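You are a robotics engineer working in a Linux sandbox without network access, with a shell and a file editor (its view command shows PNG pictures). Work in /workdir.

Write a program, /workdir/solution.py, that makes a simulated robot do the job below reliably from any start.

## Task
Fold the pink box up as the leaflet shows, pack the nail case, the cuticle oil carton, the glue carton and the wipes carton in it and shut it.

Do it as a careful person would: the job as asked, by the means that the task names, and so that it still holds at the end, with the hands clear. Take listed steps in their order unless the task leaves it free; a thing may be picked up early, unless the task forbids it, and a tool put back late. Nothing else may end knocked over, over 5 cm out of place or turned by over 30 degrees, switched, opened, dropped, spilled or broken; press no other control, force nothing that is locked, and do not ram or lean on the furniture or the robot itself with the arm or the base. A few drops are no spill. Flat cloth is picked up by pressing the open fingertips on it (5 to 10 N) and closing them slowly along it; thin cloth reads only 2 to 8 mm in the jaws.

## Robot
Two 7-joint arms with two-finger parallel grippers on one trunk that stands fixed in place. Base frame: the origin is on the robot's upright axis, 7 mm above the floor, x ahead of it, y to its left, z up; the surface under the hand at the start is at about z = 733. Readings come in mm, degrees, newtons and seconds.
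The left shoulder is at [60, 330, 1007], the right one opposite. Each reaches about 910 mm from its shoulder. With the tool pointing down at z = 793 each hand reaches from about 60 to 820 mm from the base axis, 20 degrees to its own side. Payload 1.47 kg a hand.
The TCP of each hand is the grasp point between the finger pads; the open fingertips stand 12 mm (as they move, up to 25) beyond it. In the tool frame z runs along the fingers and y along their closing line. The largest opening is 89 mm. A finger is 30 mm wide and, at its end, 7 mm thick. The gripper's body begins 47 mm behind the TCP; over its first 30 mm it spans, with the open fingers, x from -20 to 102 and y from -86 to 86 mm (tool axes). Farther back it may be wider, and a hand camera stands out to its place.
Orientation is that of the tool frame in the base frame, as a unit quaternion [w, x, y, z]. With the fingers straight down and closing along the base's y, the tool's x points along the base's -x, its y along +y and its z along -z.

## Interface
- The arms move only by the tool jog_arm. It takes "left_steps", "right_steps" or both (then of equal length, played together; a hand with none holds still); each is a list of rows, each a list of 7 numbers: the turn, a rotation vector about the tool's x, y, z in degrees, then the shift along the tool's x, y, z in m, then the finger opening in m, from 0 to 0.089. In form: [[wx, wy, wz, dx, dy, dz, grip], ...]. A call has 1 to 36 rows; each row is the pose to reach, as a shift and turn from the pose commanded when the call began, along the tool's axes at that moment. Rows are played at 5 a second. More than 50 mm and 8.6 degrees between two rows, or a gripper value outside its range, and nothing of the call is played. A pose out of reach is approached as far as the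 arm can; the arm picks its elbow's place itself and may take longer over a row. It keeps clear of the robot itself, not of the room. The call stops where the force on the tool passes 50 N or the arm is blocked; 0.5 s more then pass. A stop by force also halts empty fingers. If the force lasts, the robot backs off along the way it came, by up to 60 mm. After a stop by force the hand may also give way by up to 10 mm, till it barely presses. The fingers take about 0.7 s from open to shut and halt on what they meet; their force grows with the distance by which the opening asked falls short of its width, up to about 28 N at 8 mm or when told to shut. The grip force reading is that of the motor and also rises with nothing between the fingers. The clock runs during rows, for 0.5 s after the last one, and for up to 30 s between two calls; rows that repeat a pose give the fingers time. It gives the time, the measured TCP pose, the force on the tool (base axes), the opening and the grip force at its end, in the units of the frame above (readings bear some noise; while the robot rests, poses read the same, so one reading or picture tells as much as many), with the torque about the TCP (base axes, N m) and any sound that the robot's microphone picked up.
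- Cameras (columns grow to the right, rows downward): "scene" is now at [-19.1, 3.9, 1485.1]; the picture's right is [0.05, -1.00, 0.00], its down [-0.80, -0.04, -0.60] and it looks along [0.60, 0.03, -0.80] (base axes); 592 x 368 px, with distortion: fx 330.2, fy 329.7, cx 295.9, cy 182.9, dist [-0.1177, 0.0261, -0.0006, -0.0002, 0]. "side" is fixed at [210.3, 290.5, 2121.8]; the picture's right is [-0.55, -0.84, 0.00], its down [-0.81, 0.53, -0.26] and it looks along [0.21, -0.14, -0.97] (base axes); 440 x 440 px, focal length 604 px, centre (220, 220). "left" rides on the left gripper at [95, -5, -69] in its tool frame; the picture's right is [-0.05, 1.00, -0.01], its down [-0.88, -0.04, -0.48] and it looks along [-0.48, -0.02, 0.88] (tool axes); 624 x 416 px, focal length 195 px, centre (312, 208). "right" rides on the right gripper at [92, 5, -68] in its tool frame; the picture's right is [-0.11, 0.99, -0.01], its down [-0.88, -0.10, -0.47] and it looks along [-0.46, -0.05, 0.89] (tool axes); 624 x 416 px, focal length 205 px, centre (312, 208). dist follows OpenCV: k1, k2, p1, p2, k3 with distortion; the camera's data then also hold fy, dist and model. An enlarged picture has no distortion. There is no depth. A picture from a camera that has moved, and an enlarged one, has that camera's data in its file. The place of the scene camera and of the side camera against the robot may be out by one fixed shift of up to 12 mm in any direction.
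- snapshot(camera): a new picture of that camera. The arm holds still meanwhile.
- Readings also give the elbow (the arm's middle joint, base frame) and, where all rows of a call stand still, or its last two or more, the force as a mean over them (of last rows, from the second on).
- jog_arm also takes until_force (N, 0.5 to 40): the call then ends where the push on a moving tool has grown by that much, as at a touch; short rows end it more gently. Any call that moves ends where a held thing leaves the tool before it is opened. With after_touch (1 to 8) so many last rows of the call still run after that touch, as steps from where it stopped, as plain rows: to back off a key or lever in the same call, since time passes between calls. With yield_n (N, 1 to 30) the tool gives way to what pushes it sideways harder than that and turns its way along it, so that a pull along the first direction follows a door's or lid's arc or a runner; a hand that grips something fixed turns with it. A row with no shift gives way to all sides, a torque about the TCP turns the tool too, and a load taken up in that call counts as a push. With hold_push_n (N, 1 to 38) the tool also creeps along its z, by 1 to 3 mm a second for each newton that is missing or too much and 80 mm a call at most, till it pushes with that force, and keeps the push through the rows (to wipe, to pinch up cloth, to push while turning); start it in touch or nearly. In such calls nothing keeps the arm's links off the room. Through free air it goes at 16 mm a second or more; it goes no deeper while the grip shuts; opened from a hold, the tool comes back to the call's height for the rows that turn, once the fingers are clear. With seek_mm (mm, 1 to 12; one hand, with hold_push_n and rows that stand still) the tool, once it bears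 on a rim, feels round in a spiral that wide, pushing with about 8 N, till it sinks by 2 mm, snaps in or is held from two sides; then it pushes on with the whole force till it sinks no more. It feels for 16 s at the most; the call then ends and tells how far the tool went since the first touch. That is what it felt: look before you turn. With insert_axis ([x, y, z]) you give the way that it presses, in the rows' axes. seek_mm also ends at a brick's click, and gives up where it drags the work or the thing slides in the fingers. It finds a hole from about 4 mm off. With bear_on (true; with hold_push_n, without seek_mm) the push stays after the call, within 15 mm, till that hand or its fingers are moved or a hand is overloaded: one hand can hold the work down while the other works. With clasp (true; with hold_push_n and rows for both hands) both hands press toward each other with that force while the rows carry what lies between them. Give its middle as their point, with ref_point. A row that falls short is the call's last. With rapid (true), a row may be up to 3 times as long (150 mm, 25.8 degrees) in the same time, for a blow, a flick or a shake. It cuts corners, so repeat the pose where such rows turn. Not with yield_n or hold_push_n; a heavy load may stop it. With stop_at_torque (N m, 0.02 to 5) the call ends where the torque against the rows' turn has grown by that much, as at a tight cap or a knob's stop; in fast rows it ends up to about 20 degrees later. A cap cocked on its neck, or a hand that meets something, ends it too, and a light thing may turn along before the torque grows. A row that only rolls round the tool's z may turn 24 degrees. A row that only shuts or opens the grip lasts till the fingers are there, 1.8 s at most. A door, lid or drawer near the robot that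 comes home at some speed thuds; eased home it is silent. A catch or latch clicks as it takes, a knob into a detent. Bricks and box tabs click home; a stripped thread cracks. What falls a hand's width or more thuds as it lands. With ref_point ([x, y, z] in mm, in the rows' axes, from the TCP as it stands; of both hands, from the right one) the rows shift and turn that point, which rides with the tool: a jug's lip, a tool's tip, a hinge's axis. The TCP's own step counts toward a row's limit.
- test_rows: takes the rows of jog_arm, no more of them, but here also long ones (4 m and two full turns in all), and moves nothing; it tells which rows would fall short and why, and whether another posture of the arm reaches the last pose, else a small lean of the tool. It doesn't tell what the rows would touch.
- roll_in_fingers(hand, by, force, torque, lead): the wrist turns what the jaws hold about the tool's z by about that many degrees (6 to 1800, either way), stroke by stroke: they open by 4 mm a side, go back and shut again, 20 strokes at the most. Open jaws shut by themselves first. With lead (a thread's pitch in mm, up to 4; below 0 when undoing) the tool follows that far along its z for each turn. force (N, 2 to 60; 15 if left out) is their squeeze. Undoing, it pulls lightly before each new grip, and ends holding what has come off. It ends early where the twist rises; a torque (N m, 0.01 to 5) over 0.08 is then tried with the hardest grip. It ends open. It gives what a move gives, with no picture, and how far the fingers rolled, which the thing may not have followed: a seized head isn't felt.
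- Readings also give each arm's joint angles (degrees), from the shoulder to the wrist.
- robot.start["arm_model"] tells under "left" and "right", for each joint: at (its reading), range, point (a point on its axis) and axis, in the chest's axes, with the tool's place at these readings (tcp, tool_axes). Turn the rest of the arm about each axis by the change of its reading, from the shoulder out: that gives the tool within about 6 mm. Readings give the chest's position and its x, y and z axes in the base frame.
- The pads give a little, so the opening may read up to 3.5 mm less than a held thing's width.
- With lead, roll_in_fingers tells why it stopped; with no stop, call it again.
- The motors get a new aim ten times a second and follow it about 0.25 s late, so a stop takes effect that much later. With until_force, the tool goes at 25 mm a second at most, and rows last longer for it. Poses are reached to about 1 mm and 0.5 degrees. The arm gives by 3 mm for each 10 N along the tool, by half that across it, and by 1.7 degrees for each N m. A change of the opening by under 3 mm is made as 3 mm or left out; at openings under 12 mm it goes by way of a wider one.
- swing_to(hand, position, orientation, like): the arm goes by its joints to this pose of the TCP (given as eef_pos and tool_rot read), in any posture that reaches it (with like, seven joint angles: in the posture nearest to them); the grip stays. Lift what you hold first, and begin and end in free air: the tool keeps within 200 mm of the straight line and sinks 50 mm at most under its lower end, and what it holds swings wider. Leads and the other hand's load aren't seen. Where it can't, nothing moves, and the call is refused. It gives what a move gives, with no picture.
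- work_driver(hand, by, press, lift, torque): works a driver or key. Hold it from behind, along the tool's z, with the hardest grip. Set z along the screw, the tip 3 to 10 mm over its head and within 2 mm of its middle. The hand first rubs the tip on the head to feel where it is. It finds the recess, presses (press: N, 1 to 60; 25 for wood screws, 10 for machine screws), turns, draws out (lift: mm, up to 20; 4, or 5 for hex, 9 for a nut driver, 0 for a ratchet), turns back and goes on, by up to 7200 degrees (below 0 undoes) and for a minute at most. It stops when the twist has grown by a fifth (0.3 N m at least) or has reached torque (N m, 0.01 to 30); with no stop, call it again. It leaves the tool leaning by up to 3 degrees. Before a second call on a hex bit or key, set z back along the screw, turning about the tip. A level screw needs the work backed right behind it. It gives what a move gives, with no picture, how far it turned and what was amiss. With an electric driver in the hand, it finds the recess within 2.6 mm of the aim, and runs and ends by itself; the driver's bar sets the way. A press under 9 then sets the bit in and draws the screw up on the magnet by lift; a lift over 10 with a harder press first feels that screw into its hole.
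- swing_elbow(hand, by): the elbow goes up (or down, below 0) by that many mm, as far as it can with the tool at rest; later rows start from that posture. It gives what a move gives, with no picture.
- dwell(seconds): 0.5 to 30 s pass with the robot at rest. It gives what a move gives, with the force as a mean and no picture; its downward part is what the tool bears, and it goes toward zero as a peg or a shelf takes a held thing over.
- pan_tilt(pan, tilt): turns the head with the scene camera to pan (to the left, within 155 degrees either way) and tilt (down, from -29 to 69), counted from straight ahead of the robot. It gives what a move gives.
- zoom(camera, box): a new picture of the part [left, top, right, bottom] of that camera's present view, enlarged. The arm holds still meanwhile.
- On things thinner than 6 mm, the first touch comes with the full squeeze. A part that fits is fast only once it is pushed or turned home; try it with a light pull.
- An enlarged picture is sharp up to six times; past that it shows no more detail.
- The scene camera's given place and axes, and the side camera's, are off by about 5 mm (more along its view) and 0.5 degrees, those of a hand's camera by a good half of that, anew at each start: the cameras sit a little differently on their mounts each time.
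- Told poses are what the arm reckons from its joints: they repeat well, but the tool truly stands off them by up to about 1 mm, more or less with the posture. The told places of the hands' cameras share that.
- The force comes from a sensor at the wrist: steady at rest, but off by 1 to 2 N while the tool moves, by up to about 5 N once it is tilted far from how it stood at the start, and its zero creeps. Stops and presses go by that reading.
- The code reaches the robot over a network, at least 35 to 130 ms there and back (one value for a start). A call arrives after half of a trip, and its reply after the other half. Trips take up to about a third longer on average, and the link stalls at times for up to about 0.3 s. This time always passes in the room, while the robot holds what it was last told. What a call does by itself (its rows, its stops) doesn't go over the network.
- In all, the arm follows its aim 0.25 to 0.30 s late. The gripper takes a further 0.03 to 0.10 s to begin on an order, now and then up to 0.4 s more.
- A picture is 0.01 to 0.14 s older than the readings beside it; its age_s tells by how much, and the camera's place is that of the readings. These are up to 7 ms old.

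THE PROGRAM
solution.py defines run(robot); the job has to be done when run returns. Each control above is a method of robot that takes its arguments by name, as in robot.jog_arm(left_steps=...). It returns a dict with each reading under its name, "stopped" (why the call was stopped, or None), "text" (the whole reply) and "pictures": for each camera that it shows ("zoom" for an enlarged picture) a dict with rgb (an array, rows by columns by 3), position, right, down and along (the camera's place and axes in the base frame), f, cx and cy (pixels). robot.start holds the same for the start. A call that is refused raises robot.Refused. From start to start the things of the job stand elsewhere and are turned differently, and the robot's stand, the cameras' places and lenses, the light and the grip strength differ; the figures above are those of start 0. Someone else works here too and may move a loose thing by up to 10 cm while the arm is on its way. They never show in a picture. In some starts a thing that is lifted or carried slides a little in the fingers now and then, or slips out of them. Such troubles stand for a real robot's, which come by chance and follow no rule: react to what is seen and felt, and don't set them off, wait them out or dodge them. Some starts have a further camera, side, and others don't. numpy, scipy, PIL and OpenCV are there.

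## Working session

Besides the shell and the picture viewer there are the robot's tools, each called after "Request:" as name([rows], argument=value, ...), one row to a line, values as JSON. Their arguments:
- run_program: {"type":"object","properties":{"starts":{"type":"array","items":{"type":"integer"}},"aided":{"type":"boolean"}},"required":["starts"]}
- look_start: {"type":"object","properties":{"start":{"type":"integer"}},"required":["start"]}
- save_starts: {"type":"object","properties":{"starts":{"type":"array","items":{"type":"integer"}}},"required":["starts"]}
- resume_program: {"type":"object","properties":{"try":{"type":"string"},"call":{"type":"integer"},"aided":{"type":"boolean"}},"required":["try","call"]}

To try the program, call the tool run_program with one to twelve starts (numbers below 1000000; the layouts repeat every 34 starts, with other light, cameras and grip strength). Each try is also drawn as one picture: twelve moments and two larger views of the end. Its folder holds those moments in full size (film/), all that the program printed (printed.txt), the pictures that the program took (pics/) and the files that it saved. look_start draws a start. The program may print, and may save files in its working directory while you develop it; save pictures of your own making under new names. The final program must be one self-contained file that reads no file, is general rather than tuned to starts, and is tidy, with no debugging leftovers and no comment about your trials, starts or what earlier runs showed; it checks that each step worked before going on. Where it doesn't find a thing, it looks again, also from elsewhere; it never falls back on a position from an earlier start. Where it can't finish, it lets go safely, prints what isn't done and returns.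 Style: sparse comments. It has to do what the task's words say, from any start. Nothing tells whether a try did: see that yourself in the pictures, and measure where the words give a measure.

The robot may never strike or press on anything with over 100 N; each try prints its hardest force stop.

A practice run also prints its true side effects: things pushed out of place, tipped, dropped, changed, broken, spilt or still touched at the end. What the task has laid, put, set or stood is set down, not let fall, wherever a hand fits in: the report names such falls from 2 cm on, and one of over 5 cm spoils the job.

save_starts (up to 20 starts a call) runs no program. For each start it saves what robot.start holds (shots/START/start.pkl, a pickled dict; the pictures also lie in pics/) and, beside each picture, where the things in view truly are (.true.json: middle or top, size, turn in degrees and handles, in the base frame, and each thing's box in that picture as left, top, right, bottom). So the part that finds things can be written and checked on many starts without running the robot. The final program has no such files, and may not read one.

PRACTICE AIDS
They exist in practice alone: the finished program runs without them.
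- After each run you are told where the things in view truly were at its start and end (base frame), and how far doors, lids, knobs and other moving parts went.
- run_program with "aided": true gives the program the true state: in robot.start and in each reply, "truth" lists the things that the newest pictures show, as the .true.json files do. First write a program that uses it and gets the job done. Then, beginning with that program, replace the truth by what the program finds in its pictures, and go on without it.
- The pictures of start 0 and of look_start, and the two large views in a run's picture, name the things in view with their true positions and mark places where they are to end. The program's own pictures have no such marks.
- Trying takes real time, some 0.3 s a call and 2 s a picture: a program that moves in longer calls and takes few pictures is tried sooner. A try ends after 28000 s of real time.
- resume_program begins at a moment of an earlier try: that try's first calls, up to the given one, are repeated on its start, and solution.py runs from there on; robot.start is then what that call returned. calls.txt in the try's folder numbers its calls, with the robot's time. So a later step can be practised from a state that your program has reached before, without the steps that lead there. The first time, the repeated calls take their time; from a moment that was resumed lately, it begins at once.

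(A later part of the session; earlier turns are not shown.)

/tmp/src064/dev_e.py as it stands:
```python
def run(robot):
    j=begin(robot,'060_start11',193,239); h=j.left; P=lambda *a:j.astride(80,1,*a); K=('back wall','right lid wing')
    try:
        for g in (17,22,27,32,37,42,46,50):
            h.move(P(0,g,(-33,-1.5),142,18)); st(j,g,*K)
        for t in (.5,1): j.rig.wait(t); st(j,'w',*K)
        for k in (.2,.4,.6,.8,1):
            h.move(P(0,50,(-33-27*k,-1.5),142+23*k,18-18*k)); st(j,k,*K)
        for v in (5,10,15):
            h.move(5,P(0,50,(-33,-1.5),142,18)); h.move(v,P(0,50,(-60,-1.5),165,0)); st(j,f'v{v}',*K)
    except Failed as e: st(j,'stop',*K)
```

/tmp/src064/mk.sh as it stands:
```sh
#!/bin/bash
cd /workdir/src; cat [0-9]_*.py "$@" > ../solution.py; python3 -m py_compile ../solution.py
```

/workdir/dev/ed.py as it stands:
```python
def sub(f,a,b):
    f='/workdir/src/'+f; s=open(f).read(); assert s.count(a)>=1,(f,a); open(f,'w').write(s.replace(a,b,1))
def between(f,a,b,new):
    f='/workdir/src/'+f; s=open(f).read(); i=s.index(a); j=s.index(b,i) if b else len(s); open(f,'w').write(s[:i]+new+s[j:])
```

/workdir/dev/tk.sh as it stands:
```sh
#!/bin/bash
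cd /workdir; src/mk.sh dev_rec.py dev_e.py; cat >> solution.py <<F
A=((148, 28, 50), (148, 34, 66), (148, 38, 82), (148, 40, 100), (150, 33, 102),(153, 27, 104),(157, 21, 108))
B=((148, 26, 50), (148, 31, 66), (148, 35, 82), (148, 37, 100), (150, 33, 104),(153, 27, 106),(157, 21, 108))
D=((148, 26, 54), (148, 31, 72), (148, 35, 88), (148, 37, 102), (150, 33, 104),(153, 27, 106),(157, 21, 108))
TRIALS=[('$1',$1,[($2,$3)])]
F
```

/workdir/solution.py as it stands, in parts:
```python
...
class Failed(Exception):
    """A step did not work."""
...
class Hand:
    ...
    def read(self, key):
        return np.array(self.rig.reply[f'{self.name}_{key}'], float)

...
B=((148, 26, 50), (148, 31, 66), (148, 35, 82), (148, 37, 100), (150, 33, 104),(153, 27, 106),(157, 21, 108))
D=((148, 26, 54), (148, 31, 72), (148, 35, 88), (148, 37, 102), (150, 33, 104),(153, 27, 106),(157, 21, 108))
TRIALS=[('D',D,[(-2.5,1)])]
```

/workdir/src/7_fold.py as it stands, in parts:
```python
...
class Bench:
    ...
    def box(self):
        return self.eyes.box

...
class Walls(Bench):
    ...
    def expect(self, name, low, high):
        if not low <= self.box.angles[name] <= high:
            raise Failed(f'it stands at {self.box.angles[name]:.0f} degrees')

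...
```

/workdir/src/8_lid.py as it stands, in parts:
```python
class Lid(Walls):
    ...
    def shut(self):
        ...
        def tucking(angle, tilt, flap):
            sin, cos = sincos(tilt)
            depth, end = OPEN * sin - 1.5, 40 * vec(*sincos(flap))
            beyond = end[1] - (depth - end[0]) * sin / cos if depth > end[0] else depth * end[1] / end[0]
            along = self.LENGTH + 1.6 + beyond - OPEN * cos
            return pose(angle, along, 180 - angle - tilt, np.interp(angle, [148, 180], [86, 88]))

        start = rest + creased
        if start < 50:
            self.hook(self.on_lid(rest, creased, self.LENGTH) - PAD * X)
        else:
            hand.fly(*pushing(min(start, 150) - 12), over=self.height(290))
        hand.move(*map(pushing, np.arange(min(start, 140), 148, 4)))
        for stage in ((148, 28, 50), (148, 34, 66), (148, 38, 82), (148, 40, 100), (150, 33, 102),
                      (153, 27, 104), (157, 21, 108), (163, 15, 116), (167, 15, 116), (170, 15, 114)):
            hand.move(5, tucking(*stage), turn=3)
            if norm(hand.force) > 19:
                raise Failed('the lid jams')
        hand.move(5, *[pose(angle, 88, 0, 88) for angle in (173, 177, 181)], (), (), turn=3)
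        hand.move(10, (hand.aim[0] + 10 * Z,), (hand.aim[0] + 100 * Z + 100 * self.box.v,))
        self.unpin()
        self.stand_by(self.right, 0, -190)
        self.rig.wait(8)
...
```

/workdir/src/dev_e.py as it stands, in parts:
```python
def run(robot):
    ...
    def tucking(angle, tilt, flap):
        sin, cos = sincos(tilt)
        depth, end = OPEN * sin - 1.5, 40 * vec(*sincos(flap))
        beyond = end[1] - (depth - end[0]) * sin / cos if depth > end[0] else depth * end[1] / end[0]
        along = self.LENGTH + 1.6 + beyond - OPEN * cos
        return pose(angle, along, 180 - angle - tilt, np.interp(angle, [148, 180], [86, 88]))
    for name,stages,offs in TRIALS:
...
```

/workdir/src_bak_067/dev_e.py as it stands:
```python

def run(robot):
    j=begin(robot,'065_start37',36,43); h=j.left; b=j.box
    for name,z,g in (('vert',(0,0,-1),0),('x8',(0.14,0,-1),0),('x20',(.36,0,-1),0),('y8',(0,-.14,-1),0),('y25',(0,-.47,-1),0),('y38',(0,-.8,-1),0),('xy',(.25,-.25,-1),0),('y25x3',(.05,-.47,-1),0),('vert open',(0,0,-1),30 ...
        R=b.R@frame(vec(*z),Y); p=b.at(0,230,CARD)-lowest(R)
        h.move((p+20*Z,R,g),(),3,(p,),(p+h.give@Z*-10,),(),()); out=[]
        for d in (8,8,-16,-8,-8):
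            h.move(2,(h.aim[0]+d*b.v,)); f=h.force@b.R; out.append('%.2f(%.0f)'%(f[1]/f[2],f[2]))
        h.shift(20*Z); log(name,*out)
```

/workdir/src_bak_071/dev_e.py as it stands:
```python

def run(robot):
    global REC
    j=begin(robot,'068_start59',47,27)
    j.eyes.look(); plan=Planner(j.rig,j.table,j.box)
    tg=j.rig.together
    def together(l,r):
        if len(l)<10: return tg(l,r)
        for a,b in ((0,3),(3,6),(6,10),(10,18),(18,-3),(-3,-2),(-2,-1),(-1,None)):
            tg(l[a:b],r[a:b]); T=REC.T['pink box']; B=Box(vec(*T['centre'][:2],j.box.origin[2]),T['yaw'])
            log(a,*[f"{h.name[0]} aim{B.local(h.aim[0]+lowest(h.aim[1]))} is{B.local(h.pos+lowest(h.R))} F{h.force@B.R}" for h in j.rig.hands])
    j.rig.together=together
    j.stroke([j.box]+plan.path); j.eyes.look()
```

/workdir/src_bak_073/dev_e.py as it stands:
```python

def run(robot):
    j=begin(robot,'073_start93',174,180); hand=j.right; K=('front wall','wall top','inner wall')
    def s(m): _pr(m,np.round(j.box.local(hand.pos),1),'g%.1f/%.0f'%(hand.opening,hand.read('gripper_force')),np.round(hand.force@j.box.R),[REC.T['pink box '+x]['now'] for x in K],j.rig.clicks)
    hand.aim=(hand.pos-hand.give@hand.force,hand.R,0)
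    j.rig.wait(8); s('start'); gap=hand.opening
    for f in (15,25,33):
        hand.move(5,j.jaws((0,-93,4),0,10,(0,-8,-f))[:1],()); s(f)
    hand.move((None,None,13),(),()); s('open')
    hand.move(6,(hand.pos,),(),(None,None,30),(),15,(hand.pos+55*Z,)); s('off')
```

Request:
resume_program(try="076_start130", call=405, aided=true)

```text
start 130: the program ran to its end; ended at 597 s after 7 calls; force stops 0; side effects: order box front is still touched; order box roll is still touched; order box lid is still touched; order box flap is still touched; picture: runs/082_start130/film.png
truly, at the start (base frame, mm): pink box middle [531.0, 277.0, 738.0], turned 25.0 degrees; nail case middle [555.0, -62.0, 750.0], turned 78.0 degrees; pink box inside top [530.0, 278.0, 739.0], turned 25.0 degrees; cuticle oil carton middle [497.0, -175.0, 752.0], turned 157.0 degrees; glue carton middle [541.0, -120.0, 751.0], turned 155.0 degrees; wipes carton middle [520.0, -242.0, 749.0], turned 160.0 degrees; order tray middle [528.0, -147.0, 741.0], turned -100.0 degrees; pink box left side middle [430.0, 229.0, 738.0], turned to 0.0 degrees (shut 90.0, open 0.0); pink box left back ear middle [382.0, 334.0, 738.0], turned to 0.0 degrees (shut 90.0, open 0.0); pink box left front ear middle [481.0, 123.0, 738.0], turned to -0.0 degrees (shut 90.0, open 0.0); pink box back wall middle [481.0, 381.0, 738.0], turned to -0.0 degrees (shut 90.0, open 0.0); pink box front wall middle [580.0, 172.0, 738.0], turned to -0.0 degrees (shut 90.0, open 0.0); pink box wall top middle [592.0, 147.0, 738.0], turned to -0.0 degrees (shut 90.0, open 0.0); pink box left lid wing middle [342.0, 441.0, 738.0], turned to 0.0 degrees (shut 90.0, open 0.0); pink box inner wall middle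 [603.0, 123.0, 738.0], turned to 0.0 degrees (shut 90.0, open 0.0); pink box right side middle [631.0, 324.0, 738.0], turned to 0.0 degrees (shut 90.0, open 0.0)
truly, at the end (base frame, mm): pink box middle [466.0, 159.0, 738.0], turned 14.0 degrees; nail case middle [423.0, 182.0, 749.0], turned -166.0 degrees; pink box inside top [465.0, 161.0, 739.0], turned 14.0 degrees; cuticle oil carton middle [451.0, 114.0, 751.0], turned -166.0 degrees; glue carton middle [487.0, 211.0, 750.0], turned -166.0 degrees; wipes carton middle [502.0, 166.0, 748.0], turned -166.0 degrees; pink box lid flap middle [482.0, 94.0, 840.0], turned to 96.3 degrees (shut 90.0, open 0.0); pink box right front ear middle [543.0, 88.0, 762.0], turned to 90.0 degrees (shut 90.0, open 0.0); pink box lid middle [461.0, 176.0, 822.0], turned to 70.5 degrees (shut 90.0, open 0.0); pink box wall top middle [487.0, 74.0, 786.0], turned to 81.0 degrees (shut 90.0, open 0.0); pink box front wall middle [488.0, 70.0, 762.0], turned to 90.5 degrees (shut 90.0, open 0.0); pink box inner wall middle [486.0, 77.0, 763.0], turned to 98.0 degrees (shut 90.0, open 0.0); pink box left lid wing middle [386.0, 146.0, 807.0], turned to 94.2 degrees (shut 90.0, open 0.0); pink box right lid wing middle [543.0, 186.0, 807.0], turned to 92.1 degrees (shut 90.0, open 0.0); pink box left side middle [382.0, 138.0, 762.0], turned to 89.8 degrees (shut 90.0, open 0.0); pink box right side middle [550.0, 180.0, 762.0], turned to 89.3 degrees (shut 90.0, open 0.0)
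truly, parts that move: pink box left side turns from 90 (shut) to 0 (open) degrees: 0 at the start, 0 to 89.8 on the way, 89.8 at the end; pink box left back ear turns from 90 (shut) to 0 (open) degrees: 0 at the start, 0 to 0 on the way, 0 at the end; pink box left front ear turns from 90 (shut) to 0 (open) degrees: -0 at the start, -0 to -0 on the way, -0 at the end; pink box back wall turns from 90 (shut) to 0 (open) degrees: -0 at the start, -0 to -0 on the way, -0 at the end; pink box front wall turns from 90 (shut) to 0 (open) degrees: -0 at the start, -0 to 90.5 on the way, 90.5 at the end; pink box wall top turns from 90 (shut) to 0 (open) degrees: -0 at the start, -0 to 81 on the way, 81 at the end; pink box left lid wing turns from 90 (shut) to 0 (open) degrees: 0 at the start, 0 to 94.6 on the way, 94.2 at the end; pink box inner wall turns from 90 (shut) to 0 (open) degrees: 0 at the start, 0 to 98 on the way, 98 at the end
D -2.5 1 2N/51 3N/58 5N/73 9N/91 8N/94 6N/97 6N/96
```

```bash
cd /workdir; sed -i 's/np.interp(angle, \[148, 180\], \[86, 88\])/np.interp(angle, [148, 163, 180], [84, 87, 88])/' src/dev_e.py && dev/tk.sh D 3 -1
```

```text
(no output)
```

Request:
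resume_program(try="076_start130", call=405, aided=true)

```text
start 130: the program ran to its end; ended at 599 s after 8 calls; force stops 0; side effects: order box front is still touched; order box roll is still touched; order box lid is still touched; order box flap is still touched; picture: runs/083_start130/film.png
truly, at the start (base frame, mm): pink box middle [531.0, 277.0, 738.0], turned 25.0 degrees; nail case middle [555.0, -62.0, 750.0], turned 78.0 degrees; pink box inside top [530.0, 278.0, 739.0], turned 25.0 degrees; cuticle oil carton middle [497.0, -175.0, 752.0], turned 157.0 degrees; glue carton middle [541.0, -120.0, 751.0], turned 155.0 degrees; wipes carton middle [520.0, -242.0, 749.0], turned 160.0 degrees; order tray middle [528.0, -147.0, 741.0], turned -100.0 degrees; pink box left side middle [430.0, 229.0, 738.0], turned to 0.0 degrees (shut 90.0, open 0.0); pink box left back ear middle [382.0, 334.0, 738.0], turned to 0.0 degrees (shut 90.0, open 0.0); pink box left front ear middle [481.0, 123.0, 738.0], turned to -0.0 degrees (shut 90.0, open 0.0); pink box back wall middle [481.0, 381.0, 738.0], turned to -0.0 degrees (shut 90.0, open 0.0); pink box front wall middle [580.0, 172.0, 738.0], turned to -0.0 degrees (shut 90.0, open 0.0); pink box wall top middle [592.0, 147.0, 738.0], turned to -0.0 degrees (shut 90.0, open 0.0); pink box left lid wing middle [342.0, 441.0, 738.0], turned to 0.0 degrees (shut 90.0, open 0.0); pink box inner wall middle [603.0, 123.0, 738.0], turned to 0.0 degrees (shut 90.0, open 0.0); pink box right side middle [631.0, 324.0, 738.0], turned to 0.0 degrees (shut 90.0, open 0.0)
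truly, at the end (base frame, mm): pink box middle [466.0, 159.0, 738.0], turned 14.0 degrees; nail case middle [423.0, 182.0, 749.0], turned -166.0 degrees; pink box inside top [465.0, 161.0, 739.0], turned 14.0 degrees; cuticle oil carton middle [451.0, 114.0, 751.0], turned -166.0 degrees; glue carton middle [487.0, 212.0, 750.0], turned -166.0 degrees; wipes carton middle [502.0, 166.0, 748.0], turned -166.0 degrees; pink box lid middle [461.0, 176.0, 823.0], turned to 70.4 degrees (shut 90.0, open 0.0); pink box lid flap middle [481.0, 99.0, 840.0], turned to 111.0 degrees (shut 90.0, open 0.0); pink box right front ear middle [543.0, 88.0, 762.0], turned to 90.0 degrees (shut 90.0, open 0.0); pink box wall top middle [487.0, 74.0, 786.0], turned to 81.0 degrees (shut 90.0, open 0.0); pink box front wall middle [488.0, 70.0, 762.0], turned to 90.5 degrees (shut 90.0, open 0.0); pink box inner wall middle [486.0, 77.0, 763.0], turned to 98.0 degrees (shut 90.0, open 0.0); pink box left lid wing middle [386.0, 146.0, 807.0], turned to 94.0 degrees (shut 90.0, open 0.0); pink box right lid wing middle [543.0, 186.0, 807.0], turned to 91.8 degrees (shut 90.0, open 0.0); pink box left side middle [382.0, 138.0, 762.0], turned to 89.8 degrees (shut 90.0, open 0.0); pink box right side middle [550.0, 180.0, 762.0], turned to 89.3 degrees (shut 90.0, open 0.0)
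truly, parts that move: pink box left side turns from 90 (shut) to 0 (open) degrees: 0 at the start, 0 to 89.8 on the way, 89.8 at the end; pink box left back ear turns from 90 (shut) to 0 (open) degrees: 0 at the start, 0 to 0 on the way, 0 at the end; pink box left front ear turns from 90 (shut) to 0 (open) degrees: -0 at the start, -0 to -0 on the way, -0 at the end; pink box back wall turns from 90 (shut) to 0 (open) degrees: -0 at the start, -0 to -0 on the way, -0 at the end; pink box front wall turns from 90 (shut) to 0 (open) degrees: -0 at the start, -0 to 90.5 on the way, 90.5 at the end; pink box wall top turns from 90 (shut) to 0 (open) degrees: -0 at the start, -0 to 81 on the way, 81 at the end; pink box left lid wing turns from 90 (shut) to 0 (open) degrees: 0 at the start, 0 to 94.6 on the way, 94 at the end; pink box inner wall turns from 90 (shut) to 0 (open) degrees: 0 at the start, 0 to 98 on the way, 98 at the end
D 3 -1 6N/50 6N/64 11N/83 7N/103 7N/105 6N/108 6N/111
```

```bash
cd /workdir && dev/tk.sh D -5 2
```

```text
(no output)
```

Request:
resume_program(try="076_start130", call=405, aided=true)

```text
start 130: the program ran to its end; ended at 597 s after 7 calls; force stops 0; side effects: order box front is still touched; order box roll is still touched; order box lid is still touched; order box flap is still touched; picture: runs/084_start130/film.png
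truly, at the start (base frame, mm): pink box middle [531.0, 277.0, 738.0], turned 25.0 degrees; nail case middle [555.0, -62.0, 750.0], turned 78.0 degrees; pink box inside top [530.0, 278.0, 739.0], turned 25.0 degrees; cuticle oil carton middle [497.0, -175.0, 752.0], turned 157.0 degrees; glue carton middle [541.0, -120.0, 751.0], turned 155.0 degrees; wipes carton middle [520.0, -242.0, 749.0], turned 160.0 degrees; order tray middle [528.0, -147.0, 741.0], turned -100.0 degrees; pink box left side middle [430.0, 229.0, 738.0], turned to 0.0 degrees (shut 90.0, open 0.0); pink box left back ear middle [382.0, 334.0, 738.0], turned to 0.0 degrees (shut 90.0, open 0.0); pink box left front ear middle [481.0, 123.0, 738.0], turned to -0.0 degrees (shut 90.0, open 0.0); pink box back wall middle [481.0, 381.0, 738.0], turned to -0.0 degrees (shut 90.0, open 0.0); pink box front wall middle [580.0, 172.0, 738.0], turned to -0.0 degrees (shut 90.0, open 0.0); pink box wall top middle [592.0, 147.0, 738.0], turned to -0.0 degrees (shut 90.0, open 0.0); pink box left lid wing middle [342.0, 441.0, 738.0], turned to 0.0 degrees (shut 90.0, open 0.0); pink box inner wall middle [603.0, 123.0, 738.0], turned to 0.0 degrees (shut 90.0, open 0.0); pink box right side middle [631.0, 324.0, 738.0], turned to 0.0 degrees (shut 90.0, open 0.0)
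truly, at the end (base frame, mm): pink box middle [466.0, 159.0, 738.0], turned 14.0 degrees; nail case middle [423.0, 182.0, 749.0], turned -166.0 degrees; pink box inside top [465.0, 161.0, 739.0], turned 14.0 degrees; cuticle oil carton middle [451.0, 114.0, 751.0], turned -166.0 degrees; glue carton middle [487.0, 211.0, 750.0], turned -166.0 degrees; wipes carton middle [502.0, 166.0, 748.0], turned -166.0 degrees; pink box lid flap middle [483.0, 93.0, 840.0], turned to 91.4 degrees (shut 90.0, open 0.0); pink box right front ear middle [543.0, 88.0, 762.0], turned to 90.0 degrees (shut 90.0, open 0.0); pink box lid middle [461.0, 176.0, 822.0], turned to 70.7 degrees (shut 90.0, open 0.0); pink box wall top middle [487.0, 74.0, 786.0], turned to 81.0 degrees (shut 90.0, open 0.0); pink box front wall middle [488.0, 70.0, 762.0], turned to 90.5 degrees (shut 90.0, open 0.0); pink box inner wall middle [486.0, 77.0, 763.0], turned to 98.0 degrees (shut 90.0, open 0.0); pink box left lid wing middle [386.0, 146.0, 806.0], turned to 94.2 degrees (shut 90.0, open 0.0); pink box right lid wing middle [543.0, 186.0, 806.0], turned to 92.1 degrees (shut 90.0, open 0.0); pink box left side middle [382.0, 138.0, 762.0], turned to 89.8 degrees (shut 90.0, open 0.0); pink box right side middle [550.0, 180.0, 762.0], turned to 89.3 degrees (shut 90.0, open 0.0)
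truly, parts that move: pink box left side turns from 90 (shut) to 0 (open) degrees: 0 at the start, 0 to 89.8 on the way, 89.8 at the end; pink box left back ear turns from 90 (shut) to 0 (open) degrees: 0 at the start, 0 to 0 on the way, 0 at the end; pink box left front ear turns from 90 (shut) to 0 (open) degrees: -0 at the start, -0 to -0 on the way, -0 at the end; pink box back wall turns from 90 (shut) to 0 (open) degrees: -0 at the start, -0 to -0 on the way, -0 at the end; pink box front wall turns from 90 (shut) to 0 (open) degrees: -0 at the start, -0 to 90.5 on the way, 90.5 at the end; pink box wall top turns from 90 (shut) to 0 (open) degrees: -0 at the start, -0 to 81 on the way, 81 at the end; pink box left lid wing turns from 90 (shut) to 0 (open) degrees: 0 at the start, 0 to 94.6 on the way, 94.2 at the end; pink box inner wall turns from 90 (shut) to 0 (open) degrees: 0 at the start, 0 to 98 on the way, 98 at the end
D -5 2 2N/51 2N/57 5N/70 11N/87 8N/90 6N/93 5N/91
```

```bash
cd /workdir && cat > /tmp/e.py <<'E'
exec(open('/workdir/dev/ed.py').read())
sub('8_lid.py',"np.interp(angle, [148, 180], [86, 88])","np.interp(angle, [148, 163, 180], [84.5, 87, 88])")
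sub('8_lid.py',"((148, 28, 50), (148, 34, 66), (148, 38, 82), (148, 40, 100), (150, 33, 102),","((148, 26, 54), (148, 31, 72), (148, 35, 88), (148, 37, 102), (150, 33, 104),")
sub('8_lid.py',"(153, 27, 104), (157, 21, 108)","(153, 27, 106), (157, 21, 110)")
sub('7_fold.py',"""            raise Failed(f'it stands at {self.box.angles[name]:.0f} degrees')""",
"""            panel = name if isinstance(name, str) else name[0]
            raise Failed(f'the {panel} panel stands at {self.box.angles[name]:.0f} degrees')""")
E
python3 /tmp/e.py && src/mk.sh && cp solution.py final_085.py && diff final_076.py solution.py; awk 'length>120' solution.py | wc -l
```

```text
1185c1185,1186
<             raise Failed(f'it stands at {self.box.angles[name]:.0f} degrees')
---
>             panel = name if isinstance(name, str) else name[0]
>             raise Failed(f'the {panel} panel stands at {self.box.angles[name]:.0f} degrees')
1517c1518
<             return pose(angle, along, 180 - angle - tilt, np.interp(angle, [148, 180], [86, 88]))
---
>             return pose(angle, along, 180 - angle - tilt, np.interp(angle, [148, 163, 180], [84.5, 87, 88]))
1525,1526c1526,1527
<         for stage in ((148, 28, 50), (148, 34, 66), (148, 38, 82), (148, 40, 100), (150, 33, 102),
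<                       (153, 27, 104), (157, 21, 108), (163, 15, 116), (167, 15, 116), (170, 15, 114)):
---
>         for stage in ((148, 26, 54), (148, 31, 72), (148, 35, 88), (148, 37, 102), (150, 33, 104),
>                       (153, 27, 106), (157, 21, 110), (163, 15, 116), (167, 15, 116), (170, 15, 114)):
0
```

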